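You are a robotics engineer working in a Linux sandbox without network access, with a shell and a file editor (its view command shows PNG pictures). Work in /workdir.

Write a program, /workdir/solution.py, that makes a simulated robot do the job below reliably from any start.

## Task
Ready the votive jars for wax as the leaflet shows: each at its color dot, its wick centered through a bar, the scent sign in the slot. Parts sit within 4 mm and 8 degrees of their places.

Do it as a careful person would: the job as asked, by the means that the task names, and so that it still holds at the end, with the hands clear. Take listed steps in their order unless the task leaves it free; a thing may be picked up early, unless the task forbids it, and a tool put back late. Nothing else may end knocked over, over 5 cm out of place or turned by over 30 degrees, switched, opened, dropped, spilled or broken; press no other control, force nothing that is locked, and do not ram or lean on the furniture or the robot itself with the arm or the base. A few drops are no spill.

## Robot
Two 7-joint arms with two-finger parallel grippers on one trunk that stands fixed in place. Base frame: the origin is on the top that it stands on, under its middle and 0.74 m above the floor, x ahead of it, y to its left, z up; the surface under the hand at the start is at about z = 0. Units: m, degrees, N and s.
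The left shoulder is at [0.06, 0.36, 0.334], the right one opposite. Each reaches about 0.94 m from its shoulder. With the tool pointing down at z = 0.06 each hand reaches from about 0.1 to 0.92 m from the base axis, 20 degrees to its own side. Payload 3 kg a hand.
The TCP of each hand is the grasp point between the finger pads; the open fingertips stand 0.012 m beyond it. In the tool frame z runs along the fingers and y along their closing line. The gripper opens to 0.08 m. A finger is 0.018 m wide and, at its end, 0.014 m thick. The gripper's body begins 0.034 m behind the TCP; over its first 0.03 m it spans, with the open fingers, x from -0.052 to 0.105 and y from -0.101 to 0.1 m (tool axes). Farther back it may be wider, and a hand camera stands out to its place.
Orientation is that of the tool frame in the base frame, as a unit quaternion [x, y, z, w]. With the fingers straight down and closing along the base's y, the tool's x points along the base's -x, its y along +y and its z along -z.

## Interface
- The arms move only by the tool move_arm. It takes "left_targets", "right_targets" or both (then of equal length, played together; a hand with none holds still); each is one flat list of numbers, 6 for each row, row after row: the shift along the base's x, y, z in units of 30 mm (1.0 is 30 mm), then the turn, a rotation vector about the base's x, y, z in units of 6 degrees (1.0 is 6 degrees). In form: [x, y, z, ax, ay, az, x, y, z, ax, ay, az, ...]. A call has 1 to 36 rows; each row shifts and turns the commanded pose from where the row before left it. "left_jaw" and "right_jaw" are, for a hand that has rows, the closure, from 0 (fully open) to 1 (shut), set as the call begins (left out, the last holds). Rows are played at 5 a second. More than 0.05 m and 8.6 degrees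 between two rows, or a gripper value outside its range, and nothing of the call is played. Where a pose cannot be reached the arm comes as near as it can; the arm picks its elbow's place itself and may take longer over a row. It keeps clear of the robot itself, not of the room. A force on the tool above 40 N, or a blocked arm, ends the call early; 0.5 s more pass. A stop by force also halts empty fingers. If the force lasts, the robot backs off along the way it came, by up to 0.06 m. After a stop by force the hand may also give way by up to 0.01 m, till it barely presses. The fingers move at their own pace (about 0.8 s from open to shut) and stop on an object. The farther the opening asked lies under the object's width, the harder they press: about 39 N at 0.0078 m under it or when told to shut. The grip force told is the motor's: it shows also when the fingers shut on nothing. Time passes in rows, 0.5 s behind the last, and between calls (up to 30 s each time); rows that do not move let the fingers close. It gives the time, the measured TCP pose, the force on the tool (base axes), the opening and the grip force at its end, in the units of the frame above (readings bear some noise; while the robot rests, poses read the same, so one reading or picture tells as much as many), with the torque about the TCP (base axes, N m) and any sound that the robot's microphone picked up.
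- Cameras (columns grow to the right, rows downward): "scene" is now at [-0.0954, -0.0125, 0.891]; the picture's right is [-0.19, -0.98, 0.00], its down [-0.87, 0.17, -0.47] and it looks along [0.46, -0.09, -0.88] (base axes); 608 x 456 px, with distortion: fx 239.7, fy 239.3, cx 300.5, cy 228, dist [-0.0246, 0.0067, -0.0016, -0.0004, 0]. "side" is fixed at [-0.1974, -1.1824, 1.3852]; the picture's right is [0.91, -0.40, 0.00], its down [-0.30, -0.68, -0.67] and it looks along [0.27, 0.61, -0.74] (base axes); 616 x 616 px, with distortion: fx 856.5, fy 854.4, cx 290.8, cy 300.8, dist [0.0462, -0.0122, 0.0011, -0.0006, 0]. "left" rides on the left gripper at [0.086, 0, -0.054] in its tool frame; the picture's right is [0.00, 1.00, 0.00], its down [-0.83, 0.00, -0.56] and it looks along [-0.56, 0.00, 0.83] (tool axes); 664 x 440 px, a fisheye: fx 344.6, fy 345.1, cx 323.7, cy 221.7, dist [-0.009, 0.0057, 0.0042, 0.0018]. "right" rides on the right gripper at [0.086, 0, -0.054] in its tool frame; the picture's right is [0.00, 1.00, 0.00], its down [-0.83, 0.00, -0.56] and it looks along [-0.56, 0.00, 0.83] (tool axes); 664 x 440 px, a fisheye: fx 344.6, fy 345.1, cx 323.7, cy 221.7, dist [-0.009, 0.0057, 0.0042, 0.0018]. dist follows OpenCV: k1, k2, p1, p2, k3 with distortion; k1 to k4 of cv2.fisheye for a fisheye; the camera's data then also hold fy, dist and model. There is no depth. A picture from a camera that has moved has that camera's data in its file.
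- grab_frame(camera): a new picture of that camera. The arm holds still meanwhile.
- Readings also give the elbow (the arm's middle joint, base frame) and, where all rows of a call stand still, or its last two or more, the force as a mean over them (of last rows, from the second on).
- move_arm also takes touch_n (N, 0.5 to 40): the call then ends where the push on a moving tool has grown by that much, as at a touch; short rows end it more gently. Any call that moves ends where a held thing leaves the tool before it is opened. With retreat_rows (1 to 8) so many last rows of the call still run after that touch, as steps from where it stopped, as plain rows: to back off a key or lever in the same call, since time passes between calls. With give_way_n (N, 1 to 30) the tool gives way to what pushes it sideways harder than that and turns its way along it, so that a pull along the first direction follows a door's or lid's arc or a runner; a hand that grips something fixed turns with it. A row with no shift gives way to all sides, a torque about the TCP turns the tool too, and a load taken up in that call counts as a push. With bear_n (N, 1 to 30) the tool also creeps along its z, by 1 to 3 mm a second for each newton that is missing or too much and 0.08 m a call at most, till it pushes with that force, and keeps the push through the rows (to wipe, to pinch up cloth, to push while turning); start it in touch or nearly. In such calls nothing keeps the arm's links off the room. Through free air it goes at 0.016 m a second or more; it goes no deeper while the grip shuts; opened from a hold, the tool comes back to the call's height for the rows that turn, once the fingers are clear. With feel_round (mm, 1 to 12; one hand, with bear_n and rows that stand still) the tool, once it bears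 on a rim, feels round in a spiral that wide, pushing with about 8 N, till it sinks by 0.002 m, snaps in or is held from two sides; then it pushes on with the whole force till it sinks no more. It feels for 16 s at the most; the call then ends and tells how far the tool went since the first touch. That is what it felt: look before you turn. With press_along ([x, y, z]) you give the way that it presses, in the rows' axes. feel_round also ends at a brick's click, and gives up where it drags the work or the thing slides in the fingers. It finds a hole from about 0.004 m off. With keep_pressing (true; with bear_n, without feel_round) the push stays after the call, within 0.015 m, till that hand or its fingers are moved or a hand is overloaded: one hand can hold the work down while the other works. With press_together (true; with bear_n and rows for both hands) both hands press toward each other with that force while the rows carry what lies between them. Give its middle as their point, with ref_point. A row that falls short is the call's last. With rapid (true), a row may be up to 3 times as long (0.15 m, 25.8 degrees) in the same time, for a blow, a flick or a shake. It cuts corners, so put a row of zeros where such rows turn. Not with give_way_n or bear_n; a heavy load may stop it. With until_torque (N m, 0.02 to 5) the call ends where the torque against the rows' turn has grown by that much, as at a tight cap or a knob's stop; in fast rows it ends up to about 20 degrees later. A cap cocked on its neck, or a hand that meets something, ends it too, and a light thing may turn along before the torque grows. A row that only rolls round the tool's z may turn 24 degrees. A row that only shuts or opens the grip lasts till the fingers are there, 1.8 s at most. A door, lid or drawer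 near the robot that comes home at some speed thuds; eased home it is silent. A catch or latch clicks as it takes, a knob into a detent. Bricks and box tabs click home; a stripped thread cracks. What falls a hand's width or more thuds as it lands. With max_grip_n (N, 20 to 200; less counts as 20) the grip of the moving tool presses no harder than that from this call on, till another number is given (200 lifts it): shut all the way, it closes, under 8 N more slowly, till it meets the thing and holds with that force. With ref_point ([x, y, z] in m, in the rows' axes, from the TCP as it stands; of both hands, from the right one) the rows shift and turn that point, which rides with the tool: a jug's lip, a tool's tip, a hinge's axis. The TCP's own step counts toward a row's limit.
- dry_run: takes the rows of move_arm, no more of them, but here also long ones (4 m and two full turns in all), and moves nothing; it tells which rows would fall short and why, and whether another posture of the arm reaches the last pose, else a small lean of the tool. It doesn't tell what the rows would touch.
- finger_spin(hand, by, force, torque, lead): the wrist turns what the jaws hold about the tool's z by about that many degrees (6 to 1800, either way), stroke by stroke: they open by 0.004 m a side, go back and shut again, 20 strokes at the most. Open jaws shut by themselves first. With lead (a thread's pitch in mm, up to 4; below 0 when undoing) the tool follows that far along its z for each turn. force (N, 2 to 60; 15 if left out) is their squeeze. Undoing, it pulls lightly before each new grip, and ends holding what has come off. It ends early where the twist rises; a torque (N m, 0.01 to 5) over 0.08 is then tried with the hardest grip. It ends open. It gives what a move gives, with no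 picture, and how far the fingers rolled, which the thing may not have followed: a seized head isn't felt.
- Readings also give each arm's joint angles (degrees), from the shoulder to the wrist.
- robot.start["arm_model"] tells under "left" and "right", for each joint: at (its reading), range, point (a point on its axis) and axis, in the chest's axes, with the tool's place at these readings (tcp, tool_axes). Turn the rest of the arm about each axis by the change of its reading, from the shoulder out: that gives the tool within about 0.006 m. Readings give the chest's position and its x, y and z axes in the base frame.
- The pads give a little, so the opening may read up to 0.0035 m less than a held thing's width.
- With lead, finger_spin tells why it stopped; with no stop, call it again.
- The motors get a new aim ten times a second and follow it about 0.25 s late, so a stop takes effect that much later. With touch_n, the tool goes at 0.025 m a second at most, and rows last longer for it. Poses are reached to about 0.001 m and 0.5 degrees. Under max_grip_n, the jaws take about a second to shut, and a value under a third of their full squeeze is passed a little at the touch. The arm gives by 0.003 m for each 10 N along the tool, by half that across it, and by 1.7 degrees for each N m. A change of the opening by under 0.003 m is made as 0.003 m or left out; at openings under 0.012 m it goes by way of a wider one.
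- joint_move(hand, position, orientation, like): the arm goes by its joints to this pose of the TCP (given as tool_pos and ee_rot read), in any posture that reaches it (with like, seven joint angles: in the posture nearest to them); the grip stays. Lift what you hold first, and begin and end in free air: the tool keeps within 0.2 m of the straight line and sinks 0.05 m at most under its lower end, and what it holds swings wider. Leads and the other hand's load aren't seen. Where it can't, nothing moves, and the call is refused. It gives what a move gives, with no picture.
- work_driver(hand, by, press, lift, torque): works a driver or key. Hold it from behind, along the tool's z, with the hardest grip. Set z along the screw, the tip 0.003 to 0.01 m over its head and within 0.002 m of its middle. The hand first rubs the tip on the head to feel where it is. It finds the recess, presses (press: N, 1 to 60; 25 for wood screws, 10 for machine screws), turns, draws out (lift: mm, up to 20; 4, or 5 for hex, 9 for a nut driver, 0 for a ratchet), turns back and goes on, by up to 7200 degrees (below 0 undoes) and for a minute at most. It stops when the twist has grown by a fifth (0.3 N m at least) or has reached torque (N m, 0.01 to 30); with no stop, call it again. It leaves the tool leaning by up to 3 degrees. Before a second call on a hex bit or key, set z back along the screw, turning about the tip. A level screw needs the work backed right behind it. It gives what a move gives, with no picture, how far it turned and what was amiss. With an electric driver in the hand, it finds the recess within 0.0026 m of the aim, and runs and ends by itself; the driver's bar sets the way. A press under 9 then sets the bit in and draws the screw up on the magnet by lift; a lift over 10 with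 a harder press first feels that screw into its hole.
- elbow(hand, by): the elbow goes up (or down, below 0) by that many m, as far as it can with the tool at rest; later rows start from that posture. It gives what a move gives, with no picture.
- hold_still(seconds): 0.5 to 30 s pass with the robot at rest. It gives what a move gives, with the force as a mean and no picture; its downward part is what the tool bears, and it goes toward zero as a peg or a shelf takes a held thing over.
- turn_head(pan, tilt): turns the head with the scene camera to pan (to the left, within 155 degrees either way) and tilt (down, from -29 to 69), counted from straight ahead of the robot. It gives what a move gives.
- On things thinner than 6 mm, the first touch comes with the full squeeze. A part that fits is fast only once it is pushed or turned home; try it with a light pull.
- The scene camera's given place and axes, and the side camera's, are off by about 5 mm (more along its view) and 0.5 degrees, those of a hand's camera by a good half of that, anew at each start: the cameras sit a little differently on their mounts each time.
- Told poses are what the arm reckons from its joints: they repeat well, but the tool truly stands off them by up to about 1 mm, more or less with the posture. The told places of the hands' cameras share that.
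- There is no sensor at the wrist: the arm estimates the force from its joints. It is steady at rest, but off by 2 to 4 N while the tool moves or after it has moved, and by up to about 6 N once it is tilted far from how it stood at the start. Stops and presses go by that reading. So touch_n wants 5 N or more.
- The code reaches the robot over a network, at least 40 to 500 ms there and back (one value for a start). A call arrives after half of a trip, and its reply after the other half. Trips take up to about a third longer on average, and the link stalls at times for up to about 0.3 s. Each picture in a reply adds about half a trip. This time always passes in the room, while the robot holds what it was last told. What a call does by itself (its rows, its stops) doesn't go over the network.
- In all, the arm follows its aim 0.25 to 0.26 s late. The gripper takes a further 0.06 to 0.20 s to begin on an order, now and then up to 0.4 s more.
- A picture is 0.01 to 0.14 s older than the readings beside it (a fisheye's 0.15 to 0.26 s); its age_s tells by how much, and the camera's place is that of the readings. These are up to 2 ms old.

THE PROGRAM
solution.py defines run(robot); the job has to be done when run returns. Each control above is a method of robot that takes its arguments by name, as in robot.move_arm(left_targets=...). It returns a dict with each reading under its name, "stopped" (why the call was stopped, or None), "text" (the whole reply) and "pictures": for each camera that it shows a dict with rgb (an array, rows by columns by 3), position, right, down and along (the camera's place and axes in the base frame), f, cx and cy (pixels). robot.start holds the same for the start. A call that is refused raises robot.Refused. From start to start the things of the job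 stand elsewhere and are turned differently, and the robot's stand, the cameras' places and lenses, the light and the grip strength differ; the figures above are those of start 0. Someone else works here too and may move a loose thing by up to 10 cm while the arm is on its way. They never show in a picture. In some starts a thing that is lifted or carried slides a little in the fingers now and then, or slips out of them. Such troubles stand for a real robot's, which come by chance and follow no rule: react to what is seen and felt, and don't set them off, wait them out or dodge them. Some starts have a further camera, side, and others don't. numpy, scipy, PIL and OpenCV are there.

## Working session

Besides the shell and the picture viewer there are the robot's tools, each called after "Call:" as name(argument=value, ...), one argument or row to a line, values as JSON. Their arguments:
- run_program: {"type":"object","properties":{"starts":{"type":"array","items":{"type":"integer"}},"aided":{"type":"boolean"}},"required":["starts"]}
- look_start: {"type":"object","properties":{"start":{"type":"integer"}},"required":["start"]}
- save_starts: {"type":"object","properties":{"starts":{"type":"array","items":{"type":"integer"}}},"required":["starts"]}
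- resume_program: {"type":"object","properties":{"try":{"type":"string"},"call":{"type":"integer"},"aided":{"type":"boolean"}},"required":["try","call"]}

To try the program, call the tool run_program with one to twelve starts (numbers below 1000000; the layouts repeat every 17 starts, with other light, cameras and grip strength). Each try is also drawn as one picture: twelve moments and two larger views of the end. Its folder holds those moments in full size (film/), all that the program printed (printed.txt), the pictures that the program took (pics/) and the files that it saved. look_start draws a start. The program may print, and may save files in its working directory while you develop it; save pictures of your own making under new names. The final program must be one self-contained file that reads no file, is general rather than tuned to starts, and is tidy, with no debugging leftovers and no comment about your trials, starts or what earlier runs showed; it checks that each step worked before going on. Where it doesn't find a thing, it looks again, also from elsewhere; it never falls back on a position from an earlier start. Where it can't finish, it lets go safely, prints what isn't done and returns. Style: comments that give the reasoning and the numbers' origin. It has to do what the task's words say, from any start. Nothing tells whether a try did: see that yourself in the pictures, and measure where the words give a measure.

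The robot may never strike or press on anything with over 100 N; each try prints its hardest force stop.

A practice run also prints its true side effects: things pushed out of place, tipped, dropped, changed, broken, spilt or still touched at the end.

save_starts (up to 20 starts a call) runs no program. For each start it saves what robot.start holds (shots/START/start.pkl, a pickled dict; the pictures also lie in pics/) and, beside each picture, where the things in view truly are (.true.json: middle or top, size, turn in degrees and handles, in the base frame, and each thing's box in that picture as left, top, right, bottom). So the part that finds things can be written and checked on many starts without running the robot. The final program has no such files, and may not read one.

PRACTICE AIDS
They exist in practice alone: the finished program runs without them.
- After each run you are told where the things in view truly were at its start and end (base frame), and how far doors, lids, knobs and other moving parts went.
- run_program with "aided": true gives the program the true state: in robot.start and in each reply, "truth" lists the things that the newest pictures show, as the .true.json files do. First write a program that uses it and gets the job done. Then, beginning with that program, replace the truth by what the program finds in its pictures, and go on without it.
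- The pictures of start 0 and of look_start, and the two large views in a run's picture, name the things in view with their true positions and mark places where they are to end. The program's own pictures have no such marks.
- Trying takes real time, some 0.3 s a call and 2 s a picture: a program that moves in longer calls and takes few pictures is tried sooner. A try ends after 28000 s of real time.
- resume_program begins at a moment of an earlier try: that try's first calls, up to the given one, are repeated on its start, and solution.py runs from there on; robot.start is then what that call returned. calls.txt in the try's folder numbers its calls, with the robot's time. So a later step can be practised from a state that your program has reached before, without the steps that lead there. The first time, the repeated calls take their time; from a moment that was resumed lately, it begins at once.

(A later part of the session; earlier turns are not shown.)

```bash
cd /workdir; sed -n '/plan sign/,$p' runs/024_start37/notes.txt | cut -c1-150 | grep -v "refit \(wick\|bar\|amber\|green\|blue\)"
```

```text
[291 p59 478s cpu78] plan sign 2.71 left [ 0.4466 -0.2637 0.0729 -70.0664 -0.0641 0.1661] -> [ 0.4068 -0.0214 0.01 ]
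[298 p60 490s cpu78] refit sign err[-1. -0. 0.8] y0.0 t0/0 s0.98c0.98n46 
[302 p61 496s cpu78] refit sign err[-0.9 0.3 0.7] y-0.1 t0/0 s0.98c0.99n46 
[303 p61 499s cpu78] held [-0. 0. -0.4 0. 0.1 0. ] 0.0042
[306 p62 502s cpu78] load sign err[-0.4 0.3 0.4] y-0.0 t0/1 s0.98c0.82n62 [ 0. -1.5 0.2 -0.2 0.3 -0.1] 0.0042
[310 p63 508s cpu79] load sign err[-1.1 0.2 0.6] y0.2 t0/0 s0.89c0.70n62 [ 0.1 -0.3 0.2 0.1 0.2 0.1] 0.0042
[310 p63 508s cpu79] tray s0.99c0.80n71 [0.2 0.4 0.1]
[311 p63 510s cpu79] down [-1.4 4.1 25.6] None [-0.4, 0.7, -1.0]
[312 p63 511s cpu79] down [-0.2 2.2 22.4] None [-0.5, 0.4, -1.8]
[313 p63 513s cpu79] down [ 0.7 2.5 19.6] stopped in row 4 (le [-1.5, 0.4, -0.6]
[315 p63 515s cpu79] down [ 0.1 2.6 25.4] None [-0.5, 0.4, -0.5]
[316 p63 516s cpu79] down [ 0.5 2.3 22.7] None [-0.4, -0.1, -0.8]
[317 p63 518s cpu79] down [ 0.3 2.3 19.8] stopped in row 5 (le [-1.1, -0.4, -0.9]
[319 p63 520s cpu79] down [ 0.1 2.3 25.5] None [-0.3, -0.3, -1.4]
[320 p63 521s cpu79] down [-0.2 2.7 22.3] None [-0.3, 1.0, -1.4]
[321 p63 522s cpu79] down [-0.2 2.7 14.4] None [-0.9, -0.4, -0.9]
[322 p63 523s cpu79] down [-0.4 5.5 14.2] None [0.4, -0.5, -1.0]
[323 p63 525s cpu79] down [ 0.6 2.1 13.1] None [-1.6, 3.6, 2.7]
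[325 p63 528s cpu79] down [ 0.2 2.1 26. ] None [-0.6, 0.9, -1.8]
[326 p63 529s cpu79] down [ 0.3 3.1 22.8] None [-0.4, 0.9, -1.5]
[327 p63 530s cpu79] down [-0.3 2.2 19.4] stopped in row 5 (le [0.1, 0.4, 0.2]
[329 p63 532s cpu79] down [ 0.1 3.3 25. ] None [-1.3, 0.2, -0.9]
[330 p63 534s cpu79] down [ 0.1 2.2 23.1] None [0.0, 0.2, -0.1]
[331 p63 535s cpu79] down [ 0. 3. 14.] None [-0.3, -0.4, -0.7]
[332 p63 536s cpu79] down [-0.1 5.3 15.1] None [-0.2, 0.6, -0.7]
[333 p63 538s cpu79] down [ 0.5 2.4 12.2] None [-1.4, 3.4, 4.4]
[334 p63 540s cpu79] down [0.4 1.6 6.7] stopped in row 5 (le [-1.2, 1.1, 0.2]
[338 p64 544s cpu79] refit sign err[-1. 2.2 -5.7] y0.4 t0/10 s0.94c0.79n70 
[350 p67 569s cpu80] refit sign err[-1.2 -1.7 -0.4] y-0.1 t10/10 s0.53c0.55n150 s0.92c0.92n150 
[350 p67 569s cpu81] plan sign 2.07 left [ 0.407 -0.0516 0.0844 -90.2037 5.2516 0.4142] -> [ 0.4068 -0.0214 0.01 ]
[355 p68 577s cpu81] refit sign err[-1.2 -1.8 -0.3] y-0.2 t10/10 s0.98c0.88n48 
[359 p69 582s cpu81] refit sign err[-1.2 -1.4 -0. ] y-0.1 t10/10 s1.00c0.89n49 
[361 p69 586s cpu81] held [-1.9 0. -0. -0. -0.1 0. ] 0.0042
[364 p70 589s cpu81] load sign err[-0.7 -0.6 -0. ] y-0.4 t9/10 s0.96c0.84n54 SLID [ 1. -1.6 0.4 -0.5 1.1 -0.1] 0.0042
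[368 p71 592s cpu82] load sign err[-1.4 -0.9 -0.1] y0.1 t1/1 s0.85c0.87n53 [ 0.3 -0.2 0. 0.4 0.4 0.2] 0.0042
[368 p71 592s cpu82] tray s1.00c0.82n78 [-0. 0. 0.]
[369 p71 595s cpu82] down [-1.1 -7.2 26.2] None [0.6, 1.5, -1.5]
[370 p71 596s cpu82] down [ 0.3 -9.6 22. ] None [0.3, -0.7, -0.8]
[371 p71 598s cpu82] down [ 0.5 -9.9 19. ] stopped in row 4 (le [-0.4, 0.7, -0.3]
[373 p71 600s cpu82] down [-0.4 -9.8 24.8] None [0.9, 1.0, -1.7]
[374 p71 601s cpu82] down [ -0.3 -10. 22.8] None [0.9, 0.9, -0.8]
[375 p71 603s cpu82] down [ 0.3 -9.7 19. ] stopped in row 5 (le [-0.2, 0.8, 0.4]
[377 p71 605s cpu82] down [-0.3 -8.7 25.6] None [0.4, 1.4, -1.1]
[378 p71 606s cpu82] down [ 0.1 -9.1 22.9] None [-0.5, 1.7, -0.5]
[379 p71 608s cpu82] down [ 0.4 -9.9 19.1] stopped in row 5 (le [0.8, 1.3, -0.3]
[381 p71 610s cpu82] down [ 0.2 -9.7 25.6] None [0.6, 0.8, -1.6]
[382 p71 611s cpu82] down [-0.2 -9.4 22.1] None [0.3, 0.6, -1.8]
[383 p71 612s cpu82] down [-0.3 -9.6 18.8] stopped in row 4 (le [0.2, 1.2, -0.6]
[385 p71 615s cpu82] down [-0.3 -9.1 25.4] None [0.4, 1.1, -1.8]
[386 p71 616s cpu82] down [ 0.1 -9.5 22.6] None [0.4, 1.3, -0.4]
[387 p71 618s cpu82] down [ 0.8 -9.8 18.9] stopped in row 5 (le [1.2, 1.7, -1.6]
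[389 p71 620s cpu82] down [ 0.3 -9.3 25.8] None [0.4, 1.5, -1.2]
[390 p71 621s cpu82] down [ 0.2 -9. 21.9] None [0.6, 0.0, -1.2]
[391 p71 623s cpu82] down [ -0.1 -10.4 18.8] stopped in row 4 (le [0.2, 1.7, -0.5]
[393 p71 625s cpu82] down [-0.6 -9.7 25.9] None [1.1, 1.0, -0.7]
[394 p71 626s cpu82] down [ 0.3 -9.6 21.8] None [1.1, 0.4, 0.2]
[395 p71 628s cpu82] down [ 0.2 -9.4 18.8] stopped in row 4 (le [-1.1, 0.4, -0.3]
[397 p71 630s cpu82] down [ 0.1 -9.3 25.4] None [0.7, -0.1, -1.9]
[398 p71 631s cpu82] down [ 0.1 -9.3 22.4] None [0.5, 0.8, -1.1]
[399 p71 633s cpu82] down [ 0.1 -9.6 18.5] stopped in row 4 (le [0.6, 0.8, -0.5]
[401 p71 635s cpu82] down [ 0.2 -9.9 25. ] None [0.1, 1.0, -1.4]
[402 p71 636s cpu82] down [-0.1 -8.8 22.3] None [-0.5, 1.3, -1.5]
[403 p71 638s cpu82] down [ 0.4 -9. 18.7] stopped in row 4 (le [-0.9, 0.6, -0.4]
[408 p72 642s cpu82] load sign err[-1.1 -1.6 0. ] y0.1 t1/1 s0.83c0.85n54 [-0.2 0.2 -0.1 0.8 -0.2 -0. ] 0.0042
[408 p72 642s cpu82] tray s1.00c0.81n77 [ 0. -0.3 0. ]
[409 p72 644s cpu82] down [ 0. -7.4 24.9] None [0.8, 0.9, -1.5]
[410 p72 645s cpu82] down [-0.2 -9.3 23.1] None [0.2, 0.4, -0.4]
[411 p72 647s cpu82] down [ 0.4 -10.2 18.7] stopped in row 5 (le [-0.4, 0.7, -1.6]
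[413 p72 649s cpu82] down [-0.1 -9.4 25.8] None [0.3, 1.0, -0.6]
[414 p72 650s cpu82] down [-0.2 -9.9 22.8] None [0.4, 1.0, -1.5]
[415 p72 652s cpu82] down [ -0.2 -10.2 18.7] stopped in row 5 (le [-0.2, -0.4, 0.4]
[417 p72 654s cpu82] down [ 0.1 -8.9 25.2] None [0.2, 0.4, -0.6]
[418 p72 655s cpu82] down [-0.2 -9.1 22.9] None [0.4, -0.5, -0.5]
[419 p72 657s cpu82] down [ 0.4 -9.5 18.8] stopped in row 5 (le [-0.3, 0.8, 0.2]
[421 p72 659s cpu82] down [-0.1 -9.7 25.3] None [0.4, 0.1, -1.1]
[422 p72 660s cpu82] down [-0.1 -8.8 22.8] None [0.9, 0.6, -1.0]
[423 p72 662s cpu82] down [ 0.1 -9.8 18.5] stopped in row 5 (le [0.0, 1.5, 1.1]
[425 p72 664s cpu82] down [-1.4 -9.2 25.1] None [-0.7, 1.2, 0.5]
[426 p72 666s cpu82] down [ 0.9 -9.5 23. ] None [-0.4, 0.4, -0.2]
[427 p72 668s cpu82] down [ -0.2 -10.1 18.5] stopped in row 5 (le [0.0, 0.2, 0.7]
[429 p72 670s cpu82] down [ 0.4 -9.5 25.8] None [1.2, 1.9, -0.8]
[430 p72 671s cpu82] down [-0.6 -9.7 22. ] None [0.2, 1.6, 0.2]
[431 p72 672s cpu82] down [-0.1 -9.9 18.7] None [-1.0, 1.6, 7.2]
[433 p72 675s cpu82] down [ 0. -9.3 25.6] None [0.3, 0.1, -1.3]
[434 p72 676s cpu82] down [ 0. -10.1 23.5] None [1.2, 0.9, -0.7]
[435 p72 678s cpu82] down [-0.1 -8.7 14.2] None [0.7, 1.9, -0.5]
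[436 p72 679s cpu82] down [ 0.5 -11.1 14.3] None [-0.2, 6.4, -1.0]
[437 p72 681s cpu82] down [-0.6 -2.6 11.8] None [-0.4, 4.6, 0.1]
[438 p72 683s cpu82] down [-0.3 -1.8 6.7] stopped in row 6 (le [-0.6, 1.5, 0.7]
[442 p73 688s cpu82] refit sign err[-0.3 -0.7 -0.3] y-0.1 t0/0 s1.00c0.86n44 
[454 p76 703s cpu83] refit sign err[-0.1 -1.1 -0.6] y0.1 t0/0 s0.99c0.91n144 
[454 p76 703s cpu84] END []
```

```bash
cd /workdir; cat dev/spy.py; grep -n "SIGN_\|SLOT_" src/30_shapes.py; sed -n '/^def sign_shape/,/^$/p' src/30_shapes.py; ls runs/024_start37; grep -n "" runs/024_start37/calls.txt | sed -n 305,345p | cut -c1-200
```

```text
import pickle, time
class Spy:
    def __init__(s, robot): s.r=robot; s.start=robot.start; s.log=[]; s.last=robot.start; s.truth=[]; s.tag=''; s.calls=0; s.held=None; s.Refused=robot.Refused
    def watch(s,h):
        arm=JOB.bench.arms[HANDS.index(h)]
        if not arm.load: s.held=None; return
        key=KEYS.get(arm.load.shape.name,arm.load.shape.name.split()[0]); T=[t for t in s.truth if key in t['name']]
        if not T: note('TRUE load not in view'); return
        t=min(T,key=lambda t:norm(arm.pose[:3,3]-t['centre'])); q=apply(inverse(arm.pose),np.array(t['centre']))
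        if s.held is not None and norm(q-s.held)>0.0018: note('TRUE slide',key,np.round(arm.pose[:3,:3]@(q-s.held)*1000,1),'tilt',t['tilt'],'at',np.array(t['centre']))
        s.held=q
    def __getattr__(s, name):
        f=getattr(s.r,name)
        def g(**kw):
            r=f(**kw); s.calls+=1
            if name=='grab_frame':
                s.truth=r.get('truth') or []
                s.log.append((s.tag,kw['camera'],r['pictures'][kw['camera']],dict({k:v for k,v in s.last.items() if k not in('pictures','text')},truth=s.truth)))
                s.watch(kw['camera'])
            elif name!='dry_run': s.last=r
            return r
        return g
KEYS={'wick':'tabbed','bar':'wick bar','sign':'scent sign','oil tin':'tin','wax box':'soy','sign block':'block'}
def true_err(truth,shape,pose):
    key=KEYS.get(shape.name,shape.name.split()[0]); T=[t for t in truth if key in t['name']]
    if not T: return '(no truth)'
    c=apply(pose,(0.0965,0,.133) if shape is LEAFLET else (0,0,0.007) if shape is BAR else shape.middle); t=min(T,key=lambda t:norm(c-t['centre']))
    return f"err{np.round((c-t['centre'])*1000,1)}"+('' if shape.is_round else f" y{wrap(heading(pose[:3,0])-t['yaw'],90):.1f}")+f" t{angle_between(pose[:3,2],UP):.0f}/{t['tilt']}"
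9:DOT_X, SLOT_X, SLOT_FLOOR = -0.0413, 0.0583, 0.010     # from the recesses, away from the robot
13:SIGN_LENGTH, SIGN_THICKNESS, SIGN_HEIGHT, SIGN_IN_BLOCK = 0.080, 0.005, 0.060, 0.008
14:SIGN_FACING = turn("z", -90)                            # as it stands in the slot
189:    fallen = [Rest(shift(z=SIGN_LENGTH / 2) @ turn("y", 90), 360, 1),
190:              Rest(shift(z=SIGN_THICKNESS / 2) @ turn("x", -90), 180, 2),
191:              Rest(shift(z=SIGN_HEIGHT) @ turn("y", 180), 180, 2)]
192:    sign = plain_box("sign", "dark", (SIGN_LENGTH, SIGN_THICKNESS, SIGN_HEIGHT), 0.004, 0.002, 0.08,
201:        sign.add_grips(shift(x, 0, SIGN_HEIGHT), SIGN_THICKNESS, 10 * abs(x), [-0.003, 0.001, 0.004])
203:        foot = (math.copysign(SIGN_LENGTH / 2, grip.pose[0, 0]), 0, 0)
209:        sign.add_grips(shift(x, 0, SIGN_HEIGHT / 2) @ turn("x", side), SIGN_HEIGHT, 1.5,
219:               mark(rectangle((SLOT_X - 0.00315, SLOT_X + 0.00315), (-0.041, 0.041)),
def sign_shape():
    fallen = [Rest(shift(z=SIGN_LENGTH / 2) @ turn("y", 90), 360, 1),
              Rest(shift(z=SIGN_THICKNESS / 2) @ turn("x", -90), 180, 2),
              Rest(shift(z=SIGN_HEIGHT) @ turn("y", 180), 180, 2)]
    sign = plain_box("sign", "dark", (SIGN_LENGTH, SIGN_THICKNESS, SIGN_HEIGHT), 0.004, 0.002, 0.08,
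                     fallen)
    # Both faces bear the print. Still, the one that was in front stays there if that is easy.
    sign.spin_costs[1] = 1.2
    # The hand's camera has it edge-on. Only its short edges then tell where it is, so these
    # get more points, and a grip costs more if it doesn't show one of the lower two.
    short = sign.outline[np.abs(sign.outline[:, TANGENT, 1]) > 0.9]
    sign.outline = np.concatenate([sign.outline] + [moved(short, shift(y=y)) for y in (-4e-4, 4e-4)])
    for x in (0, -0.022, 0.022, -0.031, 0.031):
        sign.add_grips(shift(x, 0, SIGN_HEIGHT), SIGN_THICKNESS, 10 * abs(x), [-0.003, 0.001, 0.004])
    for index, grip in enumerate(sign.grips):
        foot = (math.copysign(SIGN_LENGTH / 2, grip.pose[0, 0]), 0, 0)
        beyond = (grip.pose @ CAMERA_MOUNT)[0, 3] / foot[0] > 1.4
        if not (beyond and share_in_view(apply(inverse(grip.pose), [foot]), grip.width)):
            sign.grips[index] = grip._replace(cost=grip.cost + 1.2)
    # Lying flat, it is taken across its long edges with the fingers' very ends.
    for x, side in itertools.product((0.018, 0.03), (-90, 90)):
        sign.add_grips(shift(x, 0, SIGN_HEIGHT / 2) @ turn("x", side), SIGN_HEIGHT, 1.5,
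                       np.arange(0.0105, 0.015, 0.001), step=10)
    return sign

calls.txt
film
film.png
log.pkl
notes.txt
pics
printed.txt
solution.py
305:305 502.1 s hold_still
306:306 502.3 s grab_frame
307:307 503.0 s dry_run
308:308 506.8 s move_arm
309:309 508.0 s hold_still
310:310 508.3 s grab_frame
311:311 509.9 s move_arm
312:312 511.1 s move_arm
313:313 512.8 s move_arm
314:314 513.8 s move_arm
315:315 514.7 s move_arm
316:316 515.8 s move_arm
317:317 517.7 s move_arm
318:318 518.6 s move_arm
319:319 519.6 s move_arm
320:320 520.7 s move_arm
321:321 522.3 s move_arm
322:322 523.4 s move_arm
323:323 524.8 s move_arm
324:324 525.7 s move_arm
325:325 527.5 s move_arm
326:326 528.7 s move_arm
327:327 530.5 s move_arm
328:328 531.5 s move_arm
329:329 532.4 s move_arm
330:330 533.6 s move_arm
331:331 535.3 s move_arm
332:332 536.5 s move_arm
333:333 537.9 s move_arm
334:334 539.6 s move_arm
335:335 541.3 s move_arm
336:336 543.1 s move_arm
337:337 544.4 s hold_still
338:338 544.6 s grab_frame
339:339 545.2 s dry_run
340:340 550.4 s move_arm
341:341 551.6 s hold_still
342:342 551.9 s grab_frame
343:343 552.4 s dry_run
344:344 559.9 s move_arm
345:345 561.2 s hold_still
```

```bash
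cd /workdir; cat src/30_shapes.py
```

```text
# ----------------------------------------------------------------------------
# The things' shapes, measured from close pictures. Each has its origin under its middle.
# ----------------------------------------------------------------------------

COLOURS = ("amber", "green", "blue")
TRAY_TOP, RECESS_FLOOR, RECESS_SPACING = 0.022, 0.010, 0.100
DOT_X, SLOT_X, SLOT_FLOOR = -0.0413, 0.0583, 0.010     # from the recesses, away from the robot
JAR_RADIUS, JAR_HEIGHT, JAR_FLOOR = 0.027, 0.062, 0.008
WICK_HEIGHT, WICK_RADIUS, TAB_RADIUS = 0.090, 0.0016, 0.010
BAR_LENGTH, BAR_WIDTH, BAR_HEIGHT, BAR_NOTCH = 0.084, 0.018, 0.014, 0.004
SIGN_LENGTH, SIGN_THICKNESS, SIGN_HEIGHT, SIGN_IN_BLOCK = 0.080, 0.005, 0.060, 0.008
SIGN_FACING = turn("z", -90)                            # as it stands in the slot
UP = np.array([0.0, 0.0, 1.0])

# An outline is a stack of edge points, each with these six rows. An edge shows where just
# one of its two faces looks at the camera. The thing's colour is expected at INSET inside it.
POINT, TANGENT, FACE, OTHER_FACE, OUTWARD, INSET = range(6)


def rectangle(xs, ys):
    return np.array([(xs[i], ys[j], 0) for i, j in ((0, 0), (1, 0), (1, 1), (0, 1))], float)


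def border(corners, spacing):
    """Points along a counterclockwise polygon, with its direction and outward normal."""
    for start, end in zip(corners, np.roll(corners, -1, 0)):
        count, along = math.ceil(norm(end - start) / spacing), unit(end - start)
        for share in (np.arange(count) + 0.5) / count:
            yield start + share * (end - start), along, np.cross(along, UP)


def prism(corners, zs, spacing, inset):
    edges = [(point + z * UP, along, side, cap, side + cap, inset * UP)
             for point, along, side in border(corners, spacing)
             for z, cap in zip(zs, (-UP, UP))]
    sides = np.cross(unit(np.roll(corners, -1, 0) - corners), UP)
    count = int((zs[1] - zs[0]) / spacing)
    edges += [(corner + (zs[0] + (zs[1] - zs[0]) * (i + 0.5) / count) * UP, UP, before, after,
               before + after, inset * UP)
              for corner, before, after in zip(corners, np.roll(sides, 1, 0), sides)
              for i in range(count)]
    return np.array(edges)


def mark(corners, z, spacing, inset):
    """The border of a hole or a print in a face that looks up."""
    return np.array([(point + z * UP, along, UP, 0 * UP, -side, inset * UP)
                     for point, along, side in border(corners, spacing)])


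def moved(outline, pose):
    result = outline.copy()
    result[:, :INSET] = outline[:, :INSET] @ pose[:3, :3].T
    result[:, POINT] += pose[:3, 3]
    return result


# A way of lying on the table: the pose, the turn after which it looks the same (0: any),
# how many regrips it is from the usual way, and a point that then shows the thing's colour.
Rest = collections.namedtuple("Rest", "pose period steps spot", defaults=[0, None])
# A way of holding: the tool's pose in the thing's frame, the width held, and a cost.
Grip = collections.namedtuple("Grip", "pose width cost")
PAD = np.array([(x, 0, z) for x in np.linspace(-0.008, 0.008, 17)
                for z in np.linspace(-0.005, 0.011, 17)])


class Shape:
    """What room a kind of thing takes, what it looks like, and how it lies and is held.

    It is sought at patches of spot_colour that are at most spot_size across. Turned about
    its z by any multiple of symmetry (degrees), it is the same thing.
    """

    def __init__(self, name, colour, solids, outline, rests=(), spot_size=0.0, symmetry=360,
                 spot_colour=None):
        self.name, self.colour, self.solids = name, colour, solids
        self.outline = np.concatenate(outline)
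        self.middle = solids[0].pose[:3, 3]
        self.rests = [rest._replace(spot=apply(rest.pose, rest.spot or self.middle))
                      for rest in rests]
        self.spot_size, self.spot_colour = spot_size, spot_colour or colour
        self.is_round = symmetry < 90
        self.spins = np.array([turn("z", angle) for angle in range(0, 360, symmetry)])
        self.spin_costs = np.zeros(len(self.spins))
        self.grips = []

    def add_grips(self, frame, width, cost, backs, step=15):
        """Grips that close along the frame's y, coming from all round it.

        The TCP stays back from the frame's origin by one of backs. A grip costs the more, the
        less the pads cover, the more it leans from the upright, and the less the camera sees.
        """
        grips = []
        for angle, back in itertools.product(range(step - 180, 181, step), backs):
            pose = frame @ turn("y", angle) @ pose_of(axes=TOOL_DOWN) @ shift(z=-back)
            pad = apply(pose, PAD)
            cover = np.mean(np.min([solid.distance(pad) for solid in self.solids], 0) < 0)
            if cover and clearance(pose[None], HAND_BODY, self.solids, 0.01)[0] > 0.004:
                shown = share_in_view(apply(inverse(pose), self.outline[::4, POINT]), width)
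                grips.append((pose, cover, cost + (min(abs(angle), 90) / 60) ** 2
                              + 3 * max(0, 0.5 - shown)))
        most = max(cover for _, cover, _ in grips)
        self.grips += [Grip(pose, width, price + 0.6 * (1 - cover / most))
                       for pose, cover, price in grips if cover > 0.22 * most]

    def nearest(self, pose, reference):
        """Of the poses that are the same thing, the one turned least from the reference."""
        relative = pose[:3, :3].T @ reference[:3, :3]
        angle = heading((relative[0, 0] + relative[1, 1], relative[1, 0] - relative[0, 1]))
        step = 360 / len(self.spins)
        return pose @ turn("z", angle if self.is_round else step * round(angle / step))

    def error(self, pose, goal):
        """Distance of the middle and angle between two poses of it."""
        return (norm(apply(pose, self.middle) - apply(goal, self.middle)),
                apart(pose, self.nearest(goal, pose))[1])

    def rest_of(self, pose):
        return min(self.rests, key=lambda rest: rest.steps * 1e-3 + (
            abs(pose[2, 2] - rest.pose[2, 2]) if self.is_round else
            norm(np.abs(pose[2, :2]) - np.abs(rest.pose[2, :2])) + abs(pose[2, 2] - rest.pose[2, 2])))


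def jar_shape(colour):
    # The glass looks grey toward its outline, so its colour is sought well inside.
    # Its rim is a lighter ring, whose two borders are edges without a change of colour.
    outline = [prism(ring(36) * JAR_RADIUS, (0, JAR_HEIGHT), 0.008, 0.008),
               mark(ring(36) * JAR_RADIUS, JAR_HEIGHT, 1, 0),
               mark(ring(36) * 0.024, JAR_HEIGHT, 1, 0)]
    rests = [Rest(np.eye(4), 0), Rest(shift(z=JAR_RADIUS) @ turn("y", 90), 360, 1),
             Rest(shift(z=JAR_HEIGHT) @ turn("y", 180), 0, 2)]
    jar = Shape(f"{colour} jar", colour, [cylinder(JAR_RADIUS, (0, JAR_HEIGHT))], outline,
                rests, 0.075, 15)
    jar.add_grips(shift(z=JAR_HEIGHT - 0.012), 2 * JAR_RADIUS, 0, [0])
    jar.add_grips(shift(z=0.012), 2 * JAR_RADIUS, 0.5, [0])
    return jar


def wick_shape():
    # The stem's foot is hidden in a collar on the tab.
    stem = prism(ring(10) * WICK_RADIUS, (0.008, WICK_HEIGHT), 0.005, WICK_RADIUS)
    outline = [stem[stem[:, POINT, 2] > 0.009], prism(ring(20) * TAB_RADIUS, (0, 0.001), 1, 0.003)]
    # Lying, it rests on its tab's rim and its tip.
    lean = math.degrees(math.asin((TAB_RADIUS - WICK_RADIUS) / WICK_HEIGHT))
    rests = [Rest(np.eye(4), 0, 0, (0, 0, 0)),
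             Rest(shift(z=TAB_RADIUS) @ turn("y", 90 + lean), 360, 1)]
    solids = [cylinder(WICK_RADIUS, (0, WICK_HEIGHT)), cylinder(TAB_RADIUS, (0, 0.001))]
    wick = Shape("wick", "pale", solids, outline, rests, 0.03, 15)
    wick.add_grips(shift(z=WICK_HEIGHT - 0.009), 2 * WICK_RADIUS, 0, [0])
    # A lying wick is 3 to 8 mm off the table, so only the fingers' very ends get round it.
    for z, cost in ((0.048, 1), (0.024, 1.5), (0.068, 1.5)):
        wick.add_grips(shift(z=z), 2 * WICK_RADIUS, cost, np.arange(0.009, 0.016, 0.0015), step=10)
    return wick


def bar_shape():
    half, foot, notch = BAR_LENGTH / 2, 0.030, 0.0275
    profile = np.array([(-half, 0), (-foot, 0), (-notch, BAR_NOTCH), (notch, BAR_NOTCH),
                        (foot, 0), (half, 0), (half, BAR_HEIGHT), (-half, BAR_HEIGHT)])
    body = prism(np.pad(profile, ((0, 0), (0, 1))), (-BAR_WIDTH / 2, BAR_WIDTH / 2), 0.0045, 0.004)
    # The hole is 5 mm wide on top, and sunk to 12 mm underneath.
    outline = [moved(body, turn("x", 90)), mark(ring(12) * 0.0025, BAR_HEIGHT, 1, 0.002),
               moved(mark(ring(16) * 0.006, -BAR_NOTCH, 1, 0.002), turn("x", 180))]
    rests = [Rest(np.eye(4), 180), Rest(shift(z=half) @ turn("y", 90), 360, 1),
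             Rest(shift(z=BAR_WIDTH / 2) @ turn("x", 90), 360, 2),
             Rest(shift(z=BAR_HEIGHT) @ turn("x", 180), 180, 2)]
    ys = (-BAR_WIDTH / 2, BAR_WIDTH / 2)
    solids = [box((-half, half), ys, (BAR_NOTCH, BAR_HEIGHT))]
    solids += [box((side * foot, side * half), ys, (0, BAR_NOTCH)) for side in (-1, 1)]
    bar = Shape("bar", "tan", solids, outline, rests, 0.045, 180)
    for x in (0, -0.014, 0.014, -0.026, 0.026, -0.036, 0.036):
        # Held by its top 4 mm only, it has little to spare if it slides.
        for cost, backs in ((0, [0.004, 0.0095]), (0.9, [0.0125])):
            bar.add_grips(shift(x, 0, 0.009), BAR_WIDTH, cost + 15 * abs(x), backs)
    for x, side in itertools.product((-0.034, 0.034), (-90, 90)):
        bar.add_grips(shift(x, 0, BAR_HEIGHT / 2) @ turn("x", side), BAR_HEIGHT, 1, [0.003, 0.008])
    return bar


def plain_box(name, colour, size, spacing, inset, spot_size, other_rests=()):
    xs, ys, zs = (-size[0] / 2, size[0] / 2), (-size[1] / 2, size[1] / 2), (0, size[2])
    return Shape(name, colour, [box(xs, ys, zs)], [prism(rectangle(xs, ys), zs, spacing, inset)],
                 [Rest(np.eye(4), 180), *other_rests], spot_size, 180)


def sign_shape():
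    fallen = [Rest(shift(z=SIGN_LENGTH / 2) @ turn("y", 90), 360, 1),
              Rest(shift(z=SIGN_THICKNESS / 2) @ turn("x", -90), 180, 2),
              Rest(shift(z=SIGN_HEIGHT) @ turn("y", 180), 180, 2)]
    sign = plain_box("sign", "dark", (SIGN_LENGTH, SIGN_THICKNESS, SIGN_HEIGHT), 0.004, 0.002, 0.08,
                     fallen)
    # Both faces bear the print. Still, the one that was in front stays there if that is easy.
    sign.spin_costs[1] = 1.2
    # The hand's camera has it edge-on. Only its short edges then tell where it is, so these
    # get more points, and a grip costs more if it doesn't show one of the lower two.
    short = sign.outline[np.abs(sign.outline[:, TANGENT, 1]) > 0.9]
    sign.outline = np.concatenate([sign.outline] + [moved(short, shift(y=y)) for y in (-4e-4, 4e-4)])
    for x in (0, -0.022, 0.022, -0.031, 0.031):
        sign.add_grips(shift(x, 0, SIGN_HEIGHT), SIGN_THICKNESS, 10 * abs(x), [-0.003, 0.001, 0.004])
    for index, grip in enumerate(sign.grips):
        foot = (math.copysign(SIGN_LENGTH / 2, grip.pose[0, 0]), 0, 0)
        beyond = (grip.pose @ CAMERA_MOUNT)[0, 3] / foot[0] > 1.4
        if not (beyond and share_in_view(apply(inverse(grip.pose), [foot]), grip.width)):
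            sign.grips[index] = grip._replace(cost=grip.cost + 1.2)
    # Lying flat, it is taken across its long edges with the fingers' very ends.
    for x, side in itertools.product((0.018, 0.03), (-90, 90)):
        sign.add_grips(shift(x, 0, SIGN_HEIGHT / 2) @ turn("x", side), SIGN_HEIGHT, 1.5,
                       np.arange(0.0105, 0.015, 0.001), step=10)
    return sign


def tray_shape():
    xs, ys = (-0.0522, 0.0747), (-0.150, 0.150)
    body = prism(rectangle(xs, ys), (0, TRAY_TOP), 0.008, 0.004)
    # The foot's edge lies in the tray's own shadow; only the top's edges are sharp.
    outline = [body[body[:, OTHER_FACE, 2] > 0.5],
               mark(rectangle((SLOT_X - 0.00315, SLOT_X + 0.00315), (-0.041, 0.041)),
                    TRAY_TOP, 0.005, 0.003)]
    outline += [mark(ring(16) * 0.007 + (DOT_X, i * RECESS_SPACING, 0), TRAY_TOP, 1, 0.002)
                for i in (-1, 0, 1)]
    lugs = box((-0.011, 0.011), (-0.169, 0.169), (0, 0.005))
    return Shape("tray", "cream", [box(xs, ys, (0, TRAY_TOP)), lugs], outline,
                 [Rest(np.eye(4), 360, 0, (DOT_X, 0, TRAY_TOP))], 0.02, spot_colour="dot")


def leaflet_shape():
    """A board that leans back at 60 degrees from its origin, on a foot and a prop."""
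    lean, xs, ys = turn("y", -60.2), (0, 0.305), (-0.21, 0.21)
    board = prism(rectangle(xs, ys), (-0.004, 0), 0.015, 0.004)
    solids = [box(xs, ys, (-0.05, 0)).at(lean), box((0.002, 0.195), ys, (0, 0.006)),
              box((0.1, 0.195), ys, (0, 0.17))]
    return Shape("leaflet", "cream", solids, [moved(board[board[:, OTHER_FACE, 2] > 0.5], lean)])


JARS = {colour: jar_shape(colour) for colour in COLOURS}
JAR_WALL = [box((0.024, JAR_RADIUS), (-0.008, 0.008), (0, JAR_HEIGHT)).at(turn("z", angle))
            for angle in range(0, 360, 30)]
WICK, BAR, SIGN = wick_shape(), bar_shape(), sign_shape()
TRAY, LEAFLET = tray_shape(), leaflet_shape()
BLOCK = plain_box("sign block", "tan", (0.094, 0.032, 0.026), 0.005, 0.004, 0.06)
WAX_BOX = plain_box("wax box", "tan", (0.16, 0.10, 0.14), 0.012, 0.006, 0.2)
TIN = Shape("oil tin", "olive", [cylinder(0.035, (0, 0.11))],
            [prism(ring(24) * 0.035, (0, 0.11), 0.01, 0.016)], [Rest(np.eye(4), 0)], 0.1)
```

```bash
cd /workdir; sed -n 215,540p src/40_vision.py
```

```text
# (pixels) from where they were expected, how many were sought, and the steps of colour there.
Edges = collections.namedtuple("Edges", "points normals offsets sought steps")
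# A fitted pose, the share of its visible outline that lies on edges, the mean step of
# colour across it, and how many points of it were visible.
Fit = collections.namedtuple("Fit", "pose sharp colour points")


def within_table(points):
    """The part of the table that the arms can work on."""
    return (points[..., 0] > -0.03) & (points[..., 0] < 0.72) & (np.abs(points[..., 1]) < 0.85)


def fit_outline(shape, pose, views, solids, slack, frame=None, reaches=(5, 3, 2, 2), camera=None):
    """Least squares of the outline against the views' edges.

    slack holds what is expected of the pose's error: three shifts (m) and three turns
    (degrees) in the given frame. With camera, that camera's mount is fitted too.
    """
    frame = shift(*apply(pose, shape.middle)) if frame is None else frame
    # After the pose come the pixels by which blur and glare make the thing look larger all
    # round, and the mount, which is told to about 4 mm and half a degree.
    spread = np.r_[slack[:3], np.radians(slack[3:]), 0.5, [0.004] * 3, np.radians([0.5] * 3)]
    count = 13 if camera else 7
    total = np.zeros(13)
    if camera:
        total[7:] = np.r_[camera.mount_error[:3, 3],
                          Rotation.from_matrix(camera.mount_error[:3, :3]).as_rotvec()]
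    for reach in reaches:
        found = [view.find_edges(shape, pose, reach, solids) for view in views]
        for _ in range(3):
            matrix, vector = np.diag(spread ** -2.0), -total / spread ** 2
            for view, edges in zip(views, found):
                local = apply(inverse(view.pose) @ pose, edges.points)
                normals = edges.normals * (view.focal[0] / norm(local))[:, None]
                misses = (normals * local).sum(1) + total[6]
                to_frame = inverse(frame) @ view.pose
                turned = normals @ to_frame[:3, :3].T
                slopes = np.c_[turned, np.cross(apply(to_frame, local), turned),
                               np.ones(len(local)), -normals, -np.cross(local, normals)]
                slopes[:, 7:] *= view.camera is camera
                # Neighbouring edge points err together, so each counts as good to a pixel.
                weights = 1 / (1 + (misses / (0.3 * reach)) ** 2)
                matrix += slopes.T @ (slopes * weights[:, None])
                vector -= slopes.T @ (misses * weights)
            step = np.linalg.solve(matrix[:count, :count], vector[:count])
            total[:count] += step
            pose = frame @ nudge(step) @ inverse(frame) @ pose
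            if camera:
                camera.mount_error = nudge(total[7:])
    return rate(shape, pose, views, solids)


def rate(shape, pose, views, solids):
    found = [view.find_edges(shape, pose, 2, solids) for view in views]
    sought = sum(edges.sought for edges in found)
    offsets = np.concatenate([edges.offsets for edges in found])
    # Blur and glare may make it look larger or smaller all round, by about half a pixel.
    bias = np.clip(offsets.sum() / (len(offsets) + 1), -0.5, 0.5)
    sharp = (np.abs(offsets - bias) < 1.2).sum() / max(sought, 1)
    steps = np.concatenate([edges.steps for edges in found])
    return Fit(pose, sharp, steps.sum() / max(len(steps), 1), sought)


def colour_scores(shape, poses, patches, slack):
    steps, counts = np.hstack([np.sum([each.match(shape, part, slack) for each in patches], 0)
                               for part in np.array_split(poses, 1 + len(poses) // 3000)])
    # A pose that shows little should not win by a few lucky points.
    return steps / (counts + 3 + 3 * len(patches))


def shaken(shape, poses, slack, random):
    """The poses, each shifted and turned about its middle at random by about slack."""
    steps, result = random.normal(size=(len(poses), 6)) * slack, poses.copy()
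    result[:, :3, :3] = Rotation.from_rotvec(steps[:, 3:], degrees=True).as_matrix() @ poses[:, :3, :3]
    result[:, :3, 3] += steps[:, :3] + (poses - result)[:, :3, :3] @ shape.middle
    return result


def climb(shape, poses, patches, slack, crowd=150):
    """The best match in colour near the given poses, by ever closer random trials."""
    random = np.random.default_rng(0)
    for scale in (1, 0.6, 0.35, 0.2, 0.1):
        trials = shaken(shape, poses[random.integers(len(poses), size=crowd)], slack * scale, random)
        trials = np.concatenate([poses, trials])
        scores = colour_scores(shape, trials, patches, min(0.006, max(slack[:3]) * scale / 2))
        poses = trials[np.argsort(-scores)[:6]]
    return poses[0]


def quality(fit):
    """A thing in plain view gets 1.0 to 1.4, an outline laid at random about 0.5."""
    return fit.sharp + fit.colour / 2


def evidence(fit):
    """Grows with the length of outline explained."""
    return fit.points * (quality(fit) - 0.5)


def is_sure(fit):
    """Before the cream tray, glass and wicks make hardly any step of colour.

    The fewer points show, the better they have to fit.
    """
    return fit.points > 3 and max(quality(fit), fit.sharp) > 0.74 + 1 / (fit.points + 1)


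def is_gone(fit):
    """Stray edges meet up to a third of the outline of a thing that isn't there."""
    return fit.sharp < 0.4


def likeliest(expected, other):
    """The expected fit, unless the other one is clearly better and shows about as much."""
    better = quality(other) > quality(expected) + 0.1 and other.points > 0.6 * expected.points
    return other if better else expected


def follow(shape, pose, views, solids, slack):
    """Fits a shape that is expected near a pose."""
    patches = [Patches(view, shape.colour, []) for view in views]
    return likeliest(*(fit_outline(shape, start, views, solids, slack, reaches=(8, 5, 3, 2))
                       for start in (pose, climb(shape, pose[None], patches, slack))))


def fit_held(shape, expected, tool, view, solids):
    """Fits a held thing. Between the pads it can only slide and turn about the closing line."""
    firm = [fit_outline(shape, expected, [view], solids,
                        np.array([5e-4, 0.001, 5e-4, 0.5, 0.5, 0.5]), tool, (reach, 3, 2))
            for reach in (3, 7)]
    slides = [tool @ turn("y", angle) @ inverse(tool) for angle in (0, -4, 4, -9, 9)]
    slides += [shift(z=-0.004) @ slide for slide in slides[:3]]
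    slides += [shift(*x * tool[:3, 0]) for x in (-0.003, 0.003)]
    slid = [fit_outline(shape, slide @ expected, [view], solids,
                        np.array([0.002, 0.001, 0.002, 0.5, 4, 0.5]), tool, reaches=(7, 4, 3, 2))
            for slide in slides]
    # Most of the outline would slide along itself; what runs along the closing line tells.
    telling = copy.copy(shape)
    telling.outline = shape.outline[np.abs(
        shape.outline[:, TANGENT] @ expected[:3, :3].T @ tool[:3, 1]) > 0.7]

    def merit(fit):
        part = rate(telling, fit.pose, [view], solids)
        distance, angle = shape.error(fit.pose, expected)
        return (quality(fit) + part.sharp * part.points / (part.points + 2)
                - 20 * distance - angle / 60)

    firm, best = max(firm, key=merit), max(slid, key=merit)
    if merit(best) > merit(firm) + 0.1: note('held?', firm, round(merit(firm),2), best, round(merit(best),2))
    return best if is_sure(best) and best.points >= 15 and merit(best) > merit(firm) + 0.15 else firm


def flat_slack(shape, pose, shift_by, turn_by):
    """The slack of a thing that lies on a level top, whose height the arm tells to 1 mm."""
    stands = shape.is_round and abs(pose[2, 2]) > 0.9
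    return np.array([shift_by, shift_by, 0.0007, 0.1, 0.1, 0.01 if stands else turn_by])


def candidates_at_rest(shape, rest, patches, level, area):
    """Poses of a shape in one of its rests, wherever the views show the colour of its spot."""
    spot, places = rest.spot + level * UP, []
    for each in patches:
        view = each.view
        width = 1 + round(view.focal[0] * shape.spot_size / (view.pose[2, 3] - spot[2]))
        small = cv2.morphologyEx(each.unclaimed, cv2.MORPH_TOPHAT, np.ones((width, width)))
        places.append(view.on_level(np.argwhere(small > 0.5)[:, ::-1], spot[2]))
    places, cell = np.vstack(places), max(0.005, shape.spot_size / 10)
    places = np.unique((places[area(places), :2] / cell).round(), axis=0) * cell
    places, votes = np.c_[places, np.full(len(places), spot[2])], 0
    # Most of the views that show a place have to show the colour there.
    for each in patches:
        pixels = each.view.project(places)
        votes += each.shows(pixels) * (sample(each.grown(4), pixels) - 0.5)
    spun = np.array([turn("z", yaw) @ shift(-spot[0], -spot[1], level) @ rest.pose
                     for yaw in range(0, rest.period or 1, 15)])
    poses = np.repeat(spun[None], (votes > 0).sum(), 0)
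    poses[:, :, :2, 3] += places[votes > 0, None, :2]
    return poses.reshape(-1, 4, 4)


def settled(shape, flat, views, solids):
    """The level fit, unless it is poor, the thing touches another, and a leaning fit is better."""
    if (flat.sharp > 0.8 or len(views) < 2
            or clearance(flat.pose[None], shape.solids, solids, 0.01)[0] > 0.006):
        return flat
    about, fits = shift(*apply(flat.pose, shape.middle)), []
    for tilt in [np.eye(4)] + [shift(z=0.002) @ turn(axis, angle)
                               for axis in "xy" for angle in (-10, 10)]:
        fits.append(fit_outline(shape, about @ tilt @ inverse(about) @ flat.pose, views, solids,
                                np.array([0.003] * 3 + [6, 6, 3]), reaches=(8, 5, 3, 2)))
    return likeliest(flat, max(fits, key=quality))


def best_fit_near(shape, poses, rests, scores, patches, solids):
    """Tries each way of lying among the poses, the usual one first, and each end for end."""
    views, fits = [each.view for each in patches], []
    reach = max(0.004, shape.spot_size / 15)
    for index in range(len(shape.rests)):
        own = np.where(rests == index, scores, -1)
        best = [poses[i] for i in np.argsort(-own)[:12] if own[i] > 0.5 * scores.max()]
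        trials = []
        for pose in best[:1] + [pose for pose in best if apart(pose, best[0])[1] > 60][:1]:
            slack = flat_slack(shape, pose, reach, 8)
            trials.append(fit_outline(shape, climb(shape, pose[None], patches, slack, crowd=60),
                                      views, solids, slack))
        if trials:
            fit = max(trials, key=evidence)
            may_lean = shape.grips and quality(fit) > 0.6
            fits.append(settled(shape, fit, views, solids) if may_lean else fit)
    return functools.reduce(likeliest, fits)


def search(shape, views, solids, count=1, level=0.0, area=within_table):
    """Up to count fits of a shape at rest on a level top, apart from the known solids."""
    spots = [Patches(view, shape.spot_colour, solids) for view in views]
    groups = [candidates_at_rest(shape, rest, spots, level, area) for rest in shape.rests]
    rests = np.repeat(np.arange(len(groups)), [len(group) for group in groups])
    poses, plain, doubtful, scores = np.concatenate(groups), [], [], None
    for _ in range(count + 3):
        if scores is None and len(poses):
            patches = [Patches(view, shape.colour, solids) for view in views]
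            scores = colour_scores(shape, poses, patches, max(0.004, shape.spot_size / 20))
            poses, rests, scores = (values[scores > 0.2] for values in (poses, rests, scores))
        if not len(poses):
            break
        # Poses that overlap the best one are rivals for the same patch of colour.
        frames = poses @ shape.solids[0].pose
        best = frames[scores.argmax()]
        near = clearance(poses, shape.solids[:1], placed(shape.solids[:1], poses[scores.argmax()]),
                         0.02) < 0.012
        keep = ~near | (norm((frames - best)[:, :3, 3]) > 0.02)
        fit = best_fit_near(shape, poses[near], rests[near], scores[near], patches, solids)
        poses, rests, scores = poses[keep], rests[keep], scores[keep]
        if quality(fit) > 1:
            # What it covers is spoken for, so the other poses are scored anew.
            plain.append(fit)
            solids, scores = solids + placed(shape.solids, fit.pose), None
        elif is_sure(fit) and fit.colour > 0.1 and fit.points >= 15:
            doubtful.append(fit)
    # A doubtful fit counts only if it has a place and a colour of its own.
    found = sorted(plain, key=evidence, reverse=True)
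    for fit in sorted(doubtful, key=evidence, reverse=True):
        patches = [Patches(view, shape.colour, solids) for view in views]
        if colour_scores(shape, fit.pose[None], patches, 0.002)[0] > 0.2 and all(
                clearance(fit.pose[None], shape.solids, placed(shape.solids, other.pose), 0.01)[0]
                > -0.001 for other in found):
            found.append(fit)
            solids = solids + placed(shape.solids, fit.pose)
    return found[:count]


def candidates_anyhow(shape, patches, solids, centre):
    """Poses, in any attitude near a point, that fill room where the views agree on the colour."""
    cell, random = 0.004, np.random.default_rng(0)
    corner, counts = np.r_[centre[:2] - 0.18, 0.002], np.array([90, 90, 30])
    points, votes = corner + cell * np.indices(counts).reshape(3, -1).T, 0
    for each in patches:
        pixels = each.view.project(points)
        seen = each.shows(pixels) & ~each.view.hidden(points, solids)
        votes += seen * (2 * sample(each.grown(3), pixels) - 1)
    anchors, votes = points[votes > 1.2], votes.reshape(counts)
    if not len(anchors):
        return np.zeros((0, 4, 4))
    core = np.vstack([apply(solid.pose, solid.samples) for solid in shape.solids])
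    core = shape.middle + 0.9 * (core[::max(1, len(core) // 20)] - shape.middle)

    def score(poses):
        cells = ((apply(poses, core) - corner) / cell).round().astype(int)
        within = cells.clip(0, counts - 1)
        return np.where((cells == within).all(2), votes[tuple(within.T)].T, -1).mean(1)

    poses = np.tile(np.eye(4), (60000, 1, 1))
    poses[:, :3, :3] = Rotation.from_quat(random.normal(size=(len(poses), 4))).as_matrix()
    poses[:, :3, 3] = random.choice(anchors, len(poses)) - np.einsum(
        "nij,nj->ni", poses[:, :3, :3], random.choice(core, len(poses)))
    poses = poses[np.argsort(-score(poses))[:400]]
    for scale in (1, 1, 0.6, 0.6, 0.3, 0.3):
        slack = scale * np.array([0.005] * 3 + [10] * 3)
        trials = np.array([poses] + [shaken(shape, poses, slack, random) for _ in range(30)])
        poses = trials[np.argmax([score(each) for each in trials], 0), np.arange(len(poses))]
    return poses[np.argsort(-score(poses))]


def search_anyhow(shape, views, solids, masks, centre):
    """The best fit, if any, of a shape that has fallen on or against other things near a point.

    Colour is disregarded where one of the masks (solids) shows.
    """
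    if shape is WICK:
        shape = copy.copy(shape)
        shape.colour = "thin"
    patches = [Patches(view, shape.colour, masks) for view in views]
    slack, random, fits = np.array([0.003] * 3 + [5] * 3), np.random.default_rng(0), []

    def fitted(pose):
        return fit_outline(shape, pose, views, solids, slack, reaches=(8, 5, 3, 2))

    def touches(pose, play):
        return clearance(pose[None], shape.solids, solids, 0.02)[0] < play

    poses = list(candidates_anyhow(shape, patches, solids, centre))
    while poses and len(fits) < 16:
        first = poses[0]
        if touches(first, 0.008):
            fits.append(fitted(climb(shape, first[None], patches, slack, crowd=60)))
        poses = [pose for pose in poses if np.any(np.greater(shape.error(pose, first), (0.01, 20)))]
    # Colour tells where it is better than which way round, so the edges have the last word.
    about = shift(*shape.middle)
    flips = about @ [turn(axis, angle) for axis in "xy" for angle in range(45, 360, 45)] @ inverse(about)
    for _ in range(3 if fits else 0):
        fits += map(fitted, max(fits, key=evidence).pose @ flips)
        fits += map(fitted, shaken(shape, np.array([max(fits, key=evidence).pose] * 16), slack, random))
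    return sorted((fit for fit in fits if is_sure(fit) and fit.points > 40 and touches(fit.pose, 0.004)),
                  key=evidence)[-1:]


def sprig_up(pose, views, solids):
    """The sign's outline is the same upside down, but its green sprig is in the upper half."""
    sprig = [(x, 0, z) for x in (-0.005, 0, 0.005) for z in np.arange(0.036, 0.055, 0.003)]

    def greenness(trial):
        points = apply(trial, sprig)
        return sum(sample(view.maps["green"], view.project(points))
                   @ ~view.hidden(points, solids + view.screens) for view in views)

    return max((pose, pose @ shift(z=SIGN_HEIGHT) @ turn("y", 180)), key=greenness)
```

```bash
cd /workdir; ls dev; cat dev/s6.py | head -50; cat dev/p1.py | head -40
```

```text
b1.py
b2.py
b3.py
b4.py
build.sh
c1.py
e1.py
e2.py
e3.py
e4.py
e5.py
e6.py
e7.py
e8.py
ed.py
final.py
g0.py
g1.py
g2.py
g3.py
g4.py
h1.py
logm.py
logm2.py
mont.py
off.py
p1.py
p2.py
p3.py
p4.py
p5.py
p6.py
q1.py
q2.py
q3.py
s1.py
s2.py
s3.py
s4.py
s5.py
s6.py
spy.py
sum.py
t1.py
t2.py
t3.py
t4.py
t5.py
t6.py
t7.py
t8.py
vis0.py
w1.py
w2.py
xlib.py
# survey regression over logs
from s2 import *
for run in sys.argv[1:]:
    t0=time.time(); b,vs,use,T=setup(run)
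    b.find_supplies(use); b.add_missing(use)
    out=[]
    for t in b.things[1:]:
        e=true_err(T,t.shape,t.pose)
        if 'no truth' in e: out.append(f'{t.shape.name} {t.middle} no truth'); continue
        d=norm(np.array(e[4:e.index(']')].split(),float)); a,c=e.split(' t')[-1].split('/')
        if d>(8 if t.shape is LEAFLET else 3) or abs(int(a)-int(c))>3: out.append(t.shape.name+' '+e)
    print(run,len(b.things),'missing',[s.name for s,n in [(LEAFLET,1),(WAX_BOX,1),(TIN,1)]+list(STOCK.items()) if len(b.all(s))<n],'soy' if any('soy' in t['name'] for t in T) else 'nosoy',out,f'{time.time()-t0:.0f}s')
# offline rehearsal of the planning, from a run's survey
from s2 import *
def note(*a):
    if a[0]=='later' and 'p1' in sys.argv[0]: print('   ',*a)
class R: pass
def bench_for(run):
    b0,vs,use,T=setup(run); r=R(); r.start=START
    job=Job(r); b=job.bench; b.things=b0.things; b.tray=b0.tray; b.unseen=[]
    b.find_supplies(use); b.add_missing(use)
    job.seats=seats_on(b.tray.pose,use)
    for a in b.arms:
        a.pose=a.parking_pose
        a.parked_solids=placed(HAND_BODY,a.pose)+[capsule(c,c+1e-3,r) for c,r in zip(a.model.posture(a.pose[None])['centres'][0],a.model.posture(a.pose[None])['radii'])]
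    return job
import off,s2
off.note=note
if __name__=='__main__':
  for run in sys.argv[1:]:
    job=bench_for(run); b=job.bench; print(run,len(b.things)); t0=time.time()
    for k in range(18):
        if not job.open_seats(): break
        P=job.next_plans()
        if not P: print('  STUCK',[s.name for s in job.open_seats()]); break
        p=P[0]; s=states_of(p.pick)[0]
        print(f"  {p.thing.shape.name:9s} {p.cost:.2f} {p.arm.hand:5s} at {s[:3]} yaw {s[3]:.0f} pitch {s[4]:.0f}", f'ASIDE w{p.width} {p.goal[:3,3]}' if p.goal[2,3]<0.005 or not any(p.goal is x.pose for x in job.seats) else '', f'{time.time()-t0:.0f}s')
        p.thing.pose=p.goal
        for a in b.arms: a.pose=p.pick if a is p.arm else a.parking_pose
```

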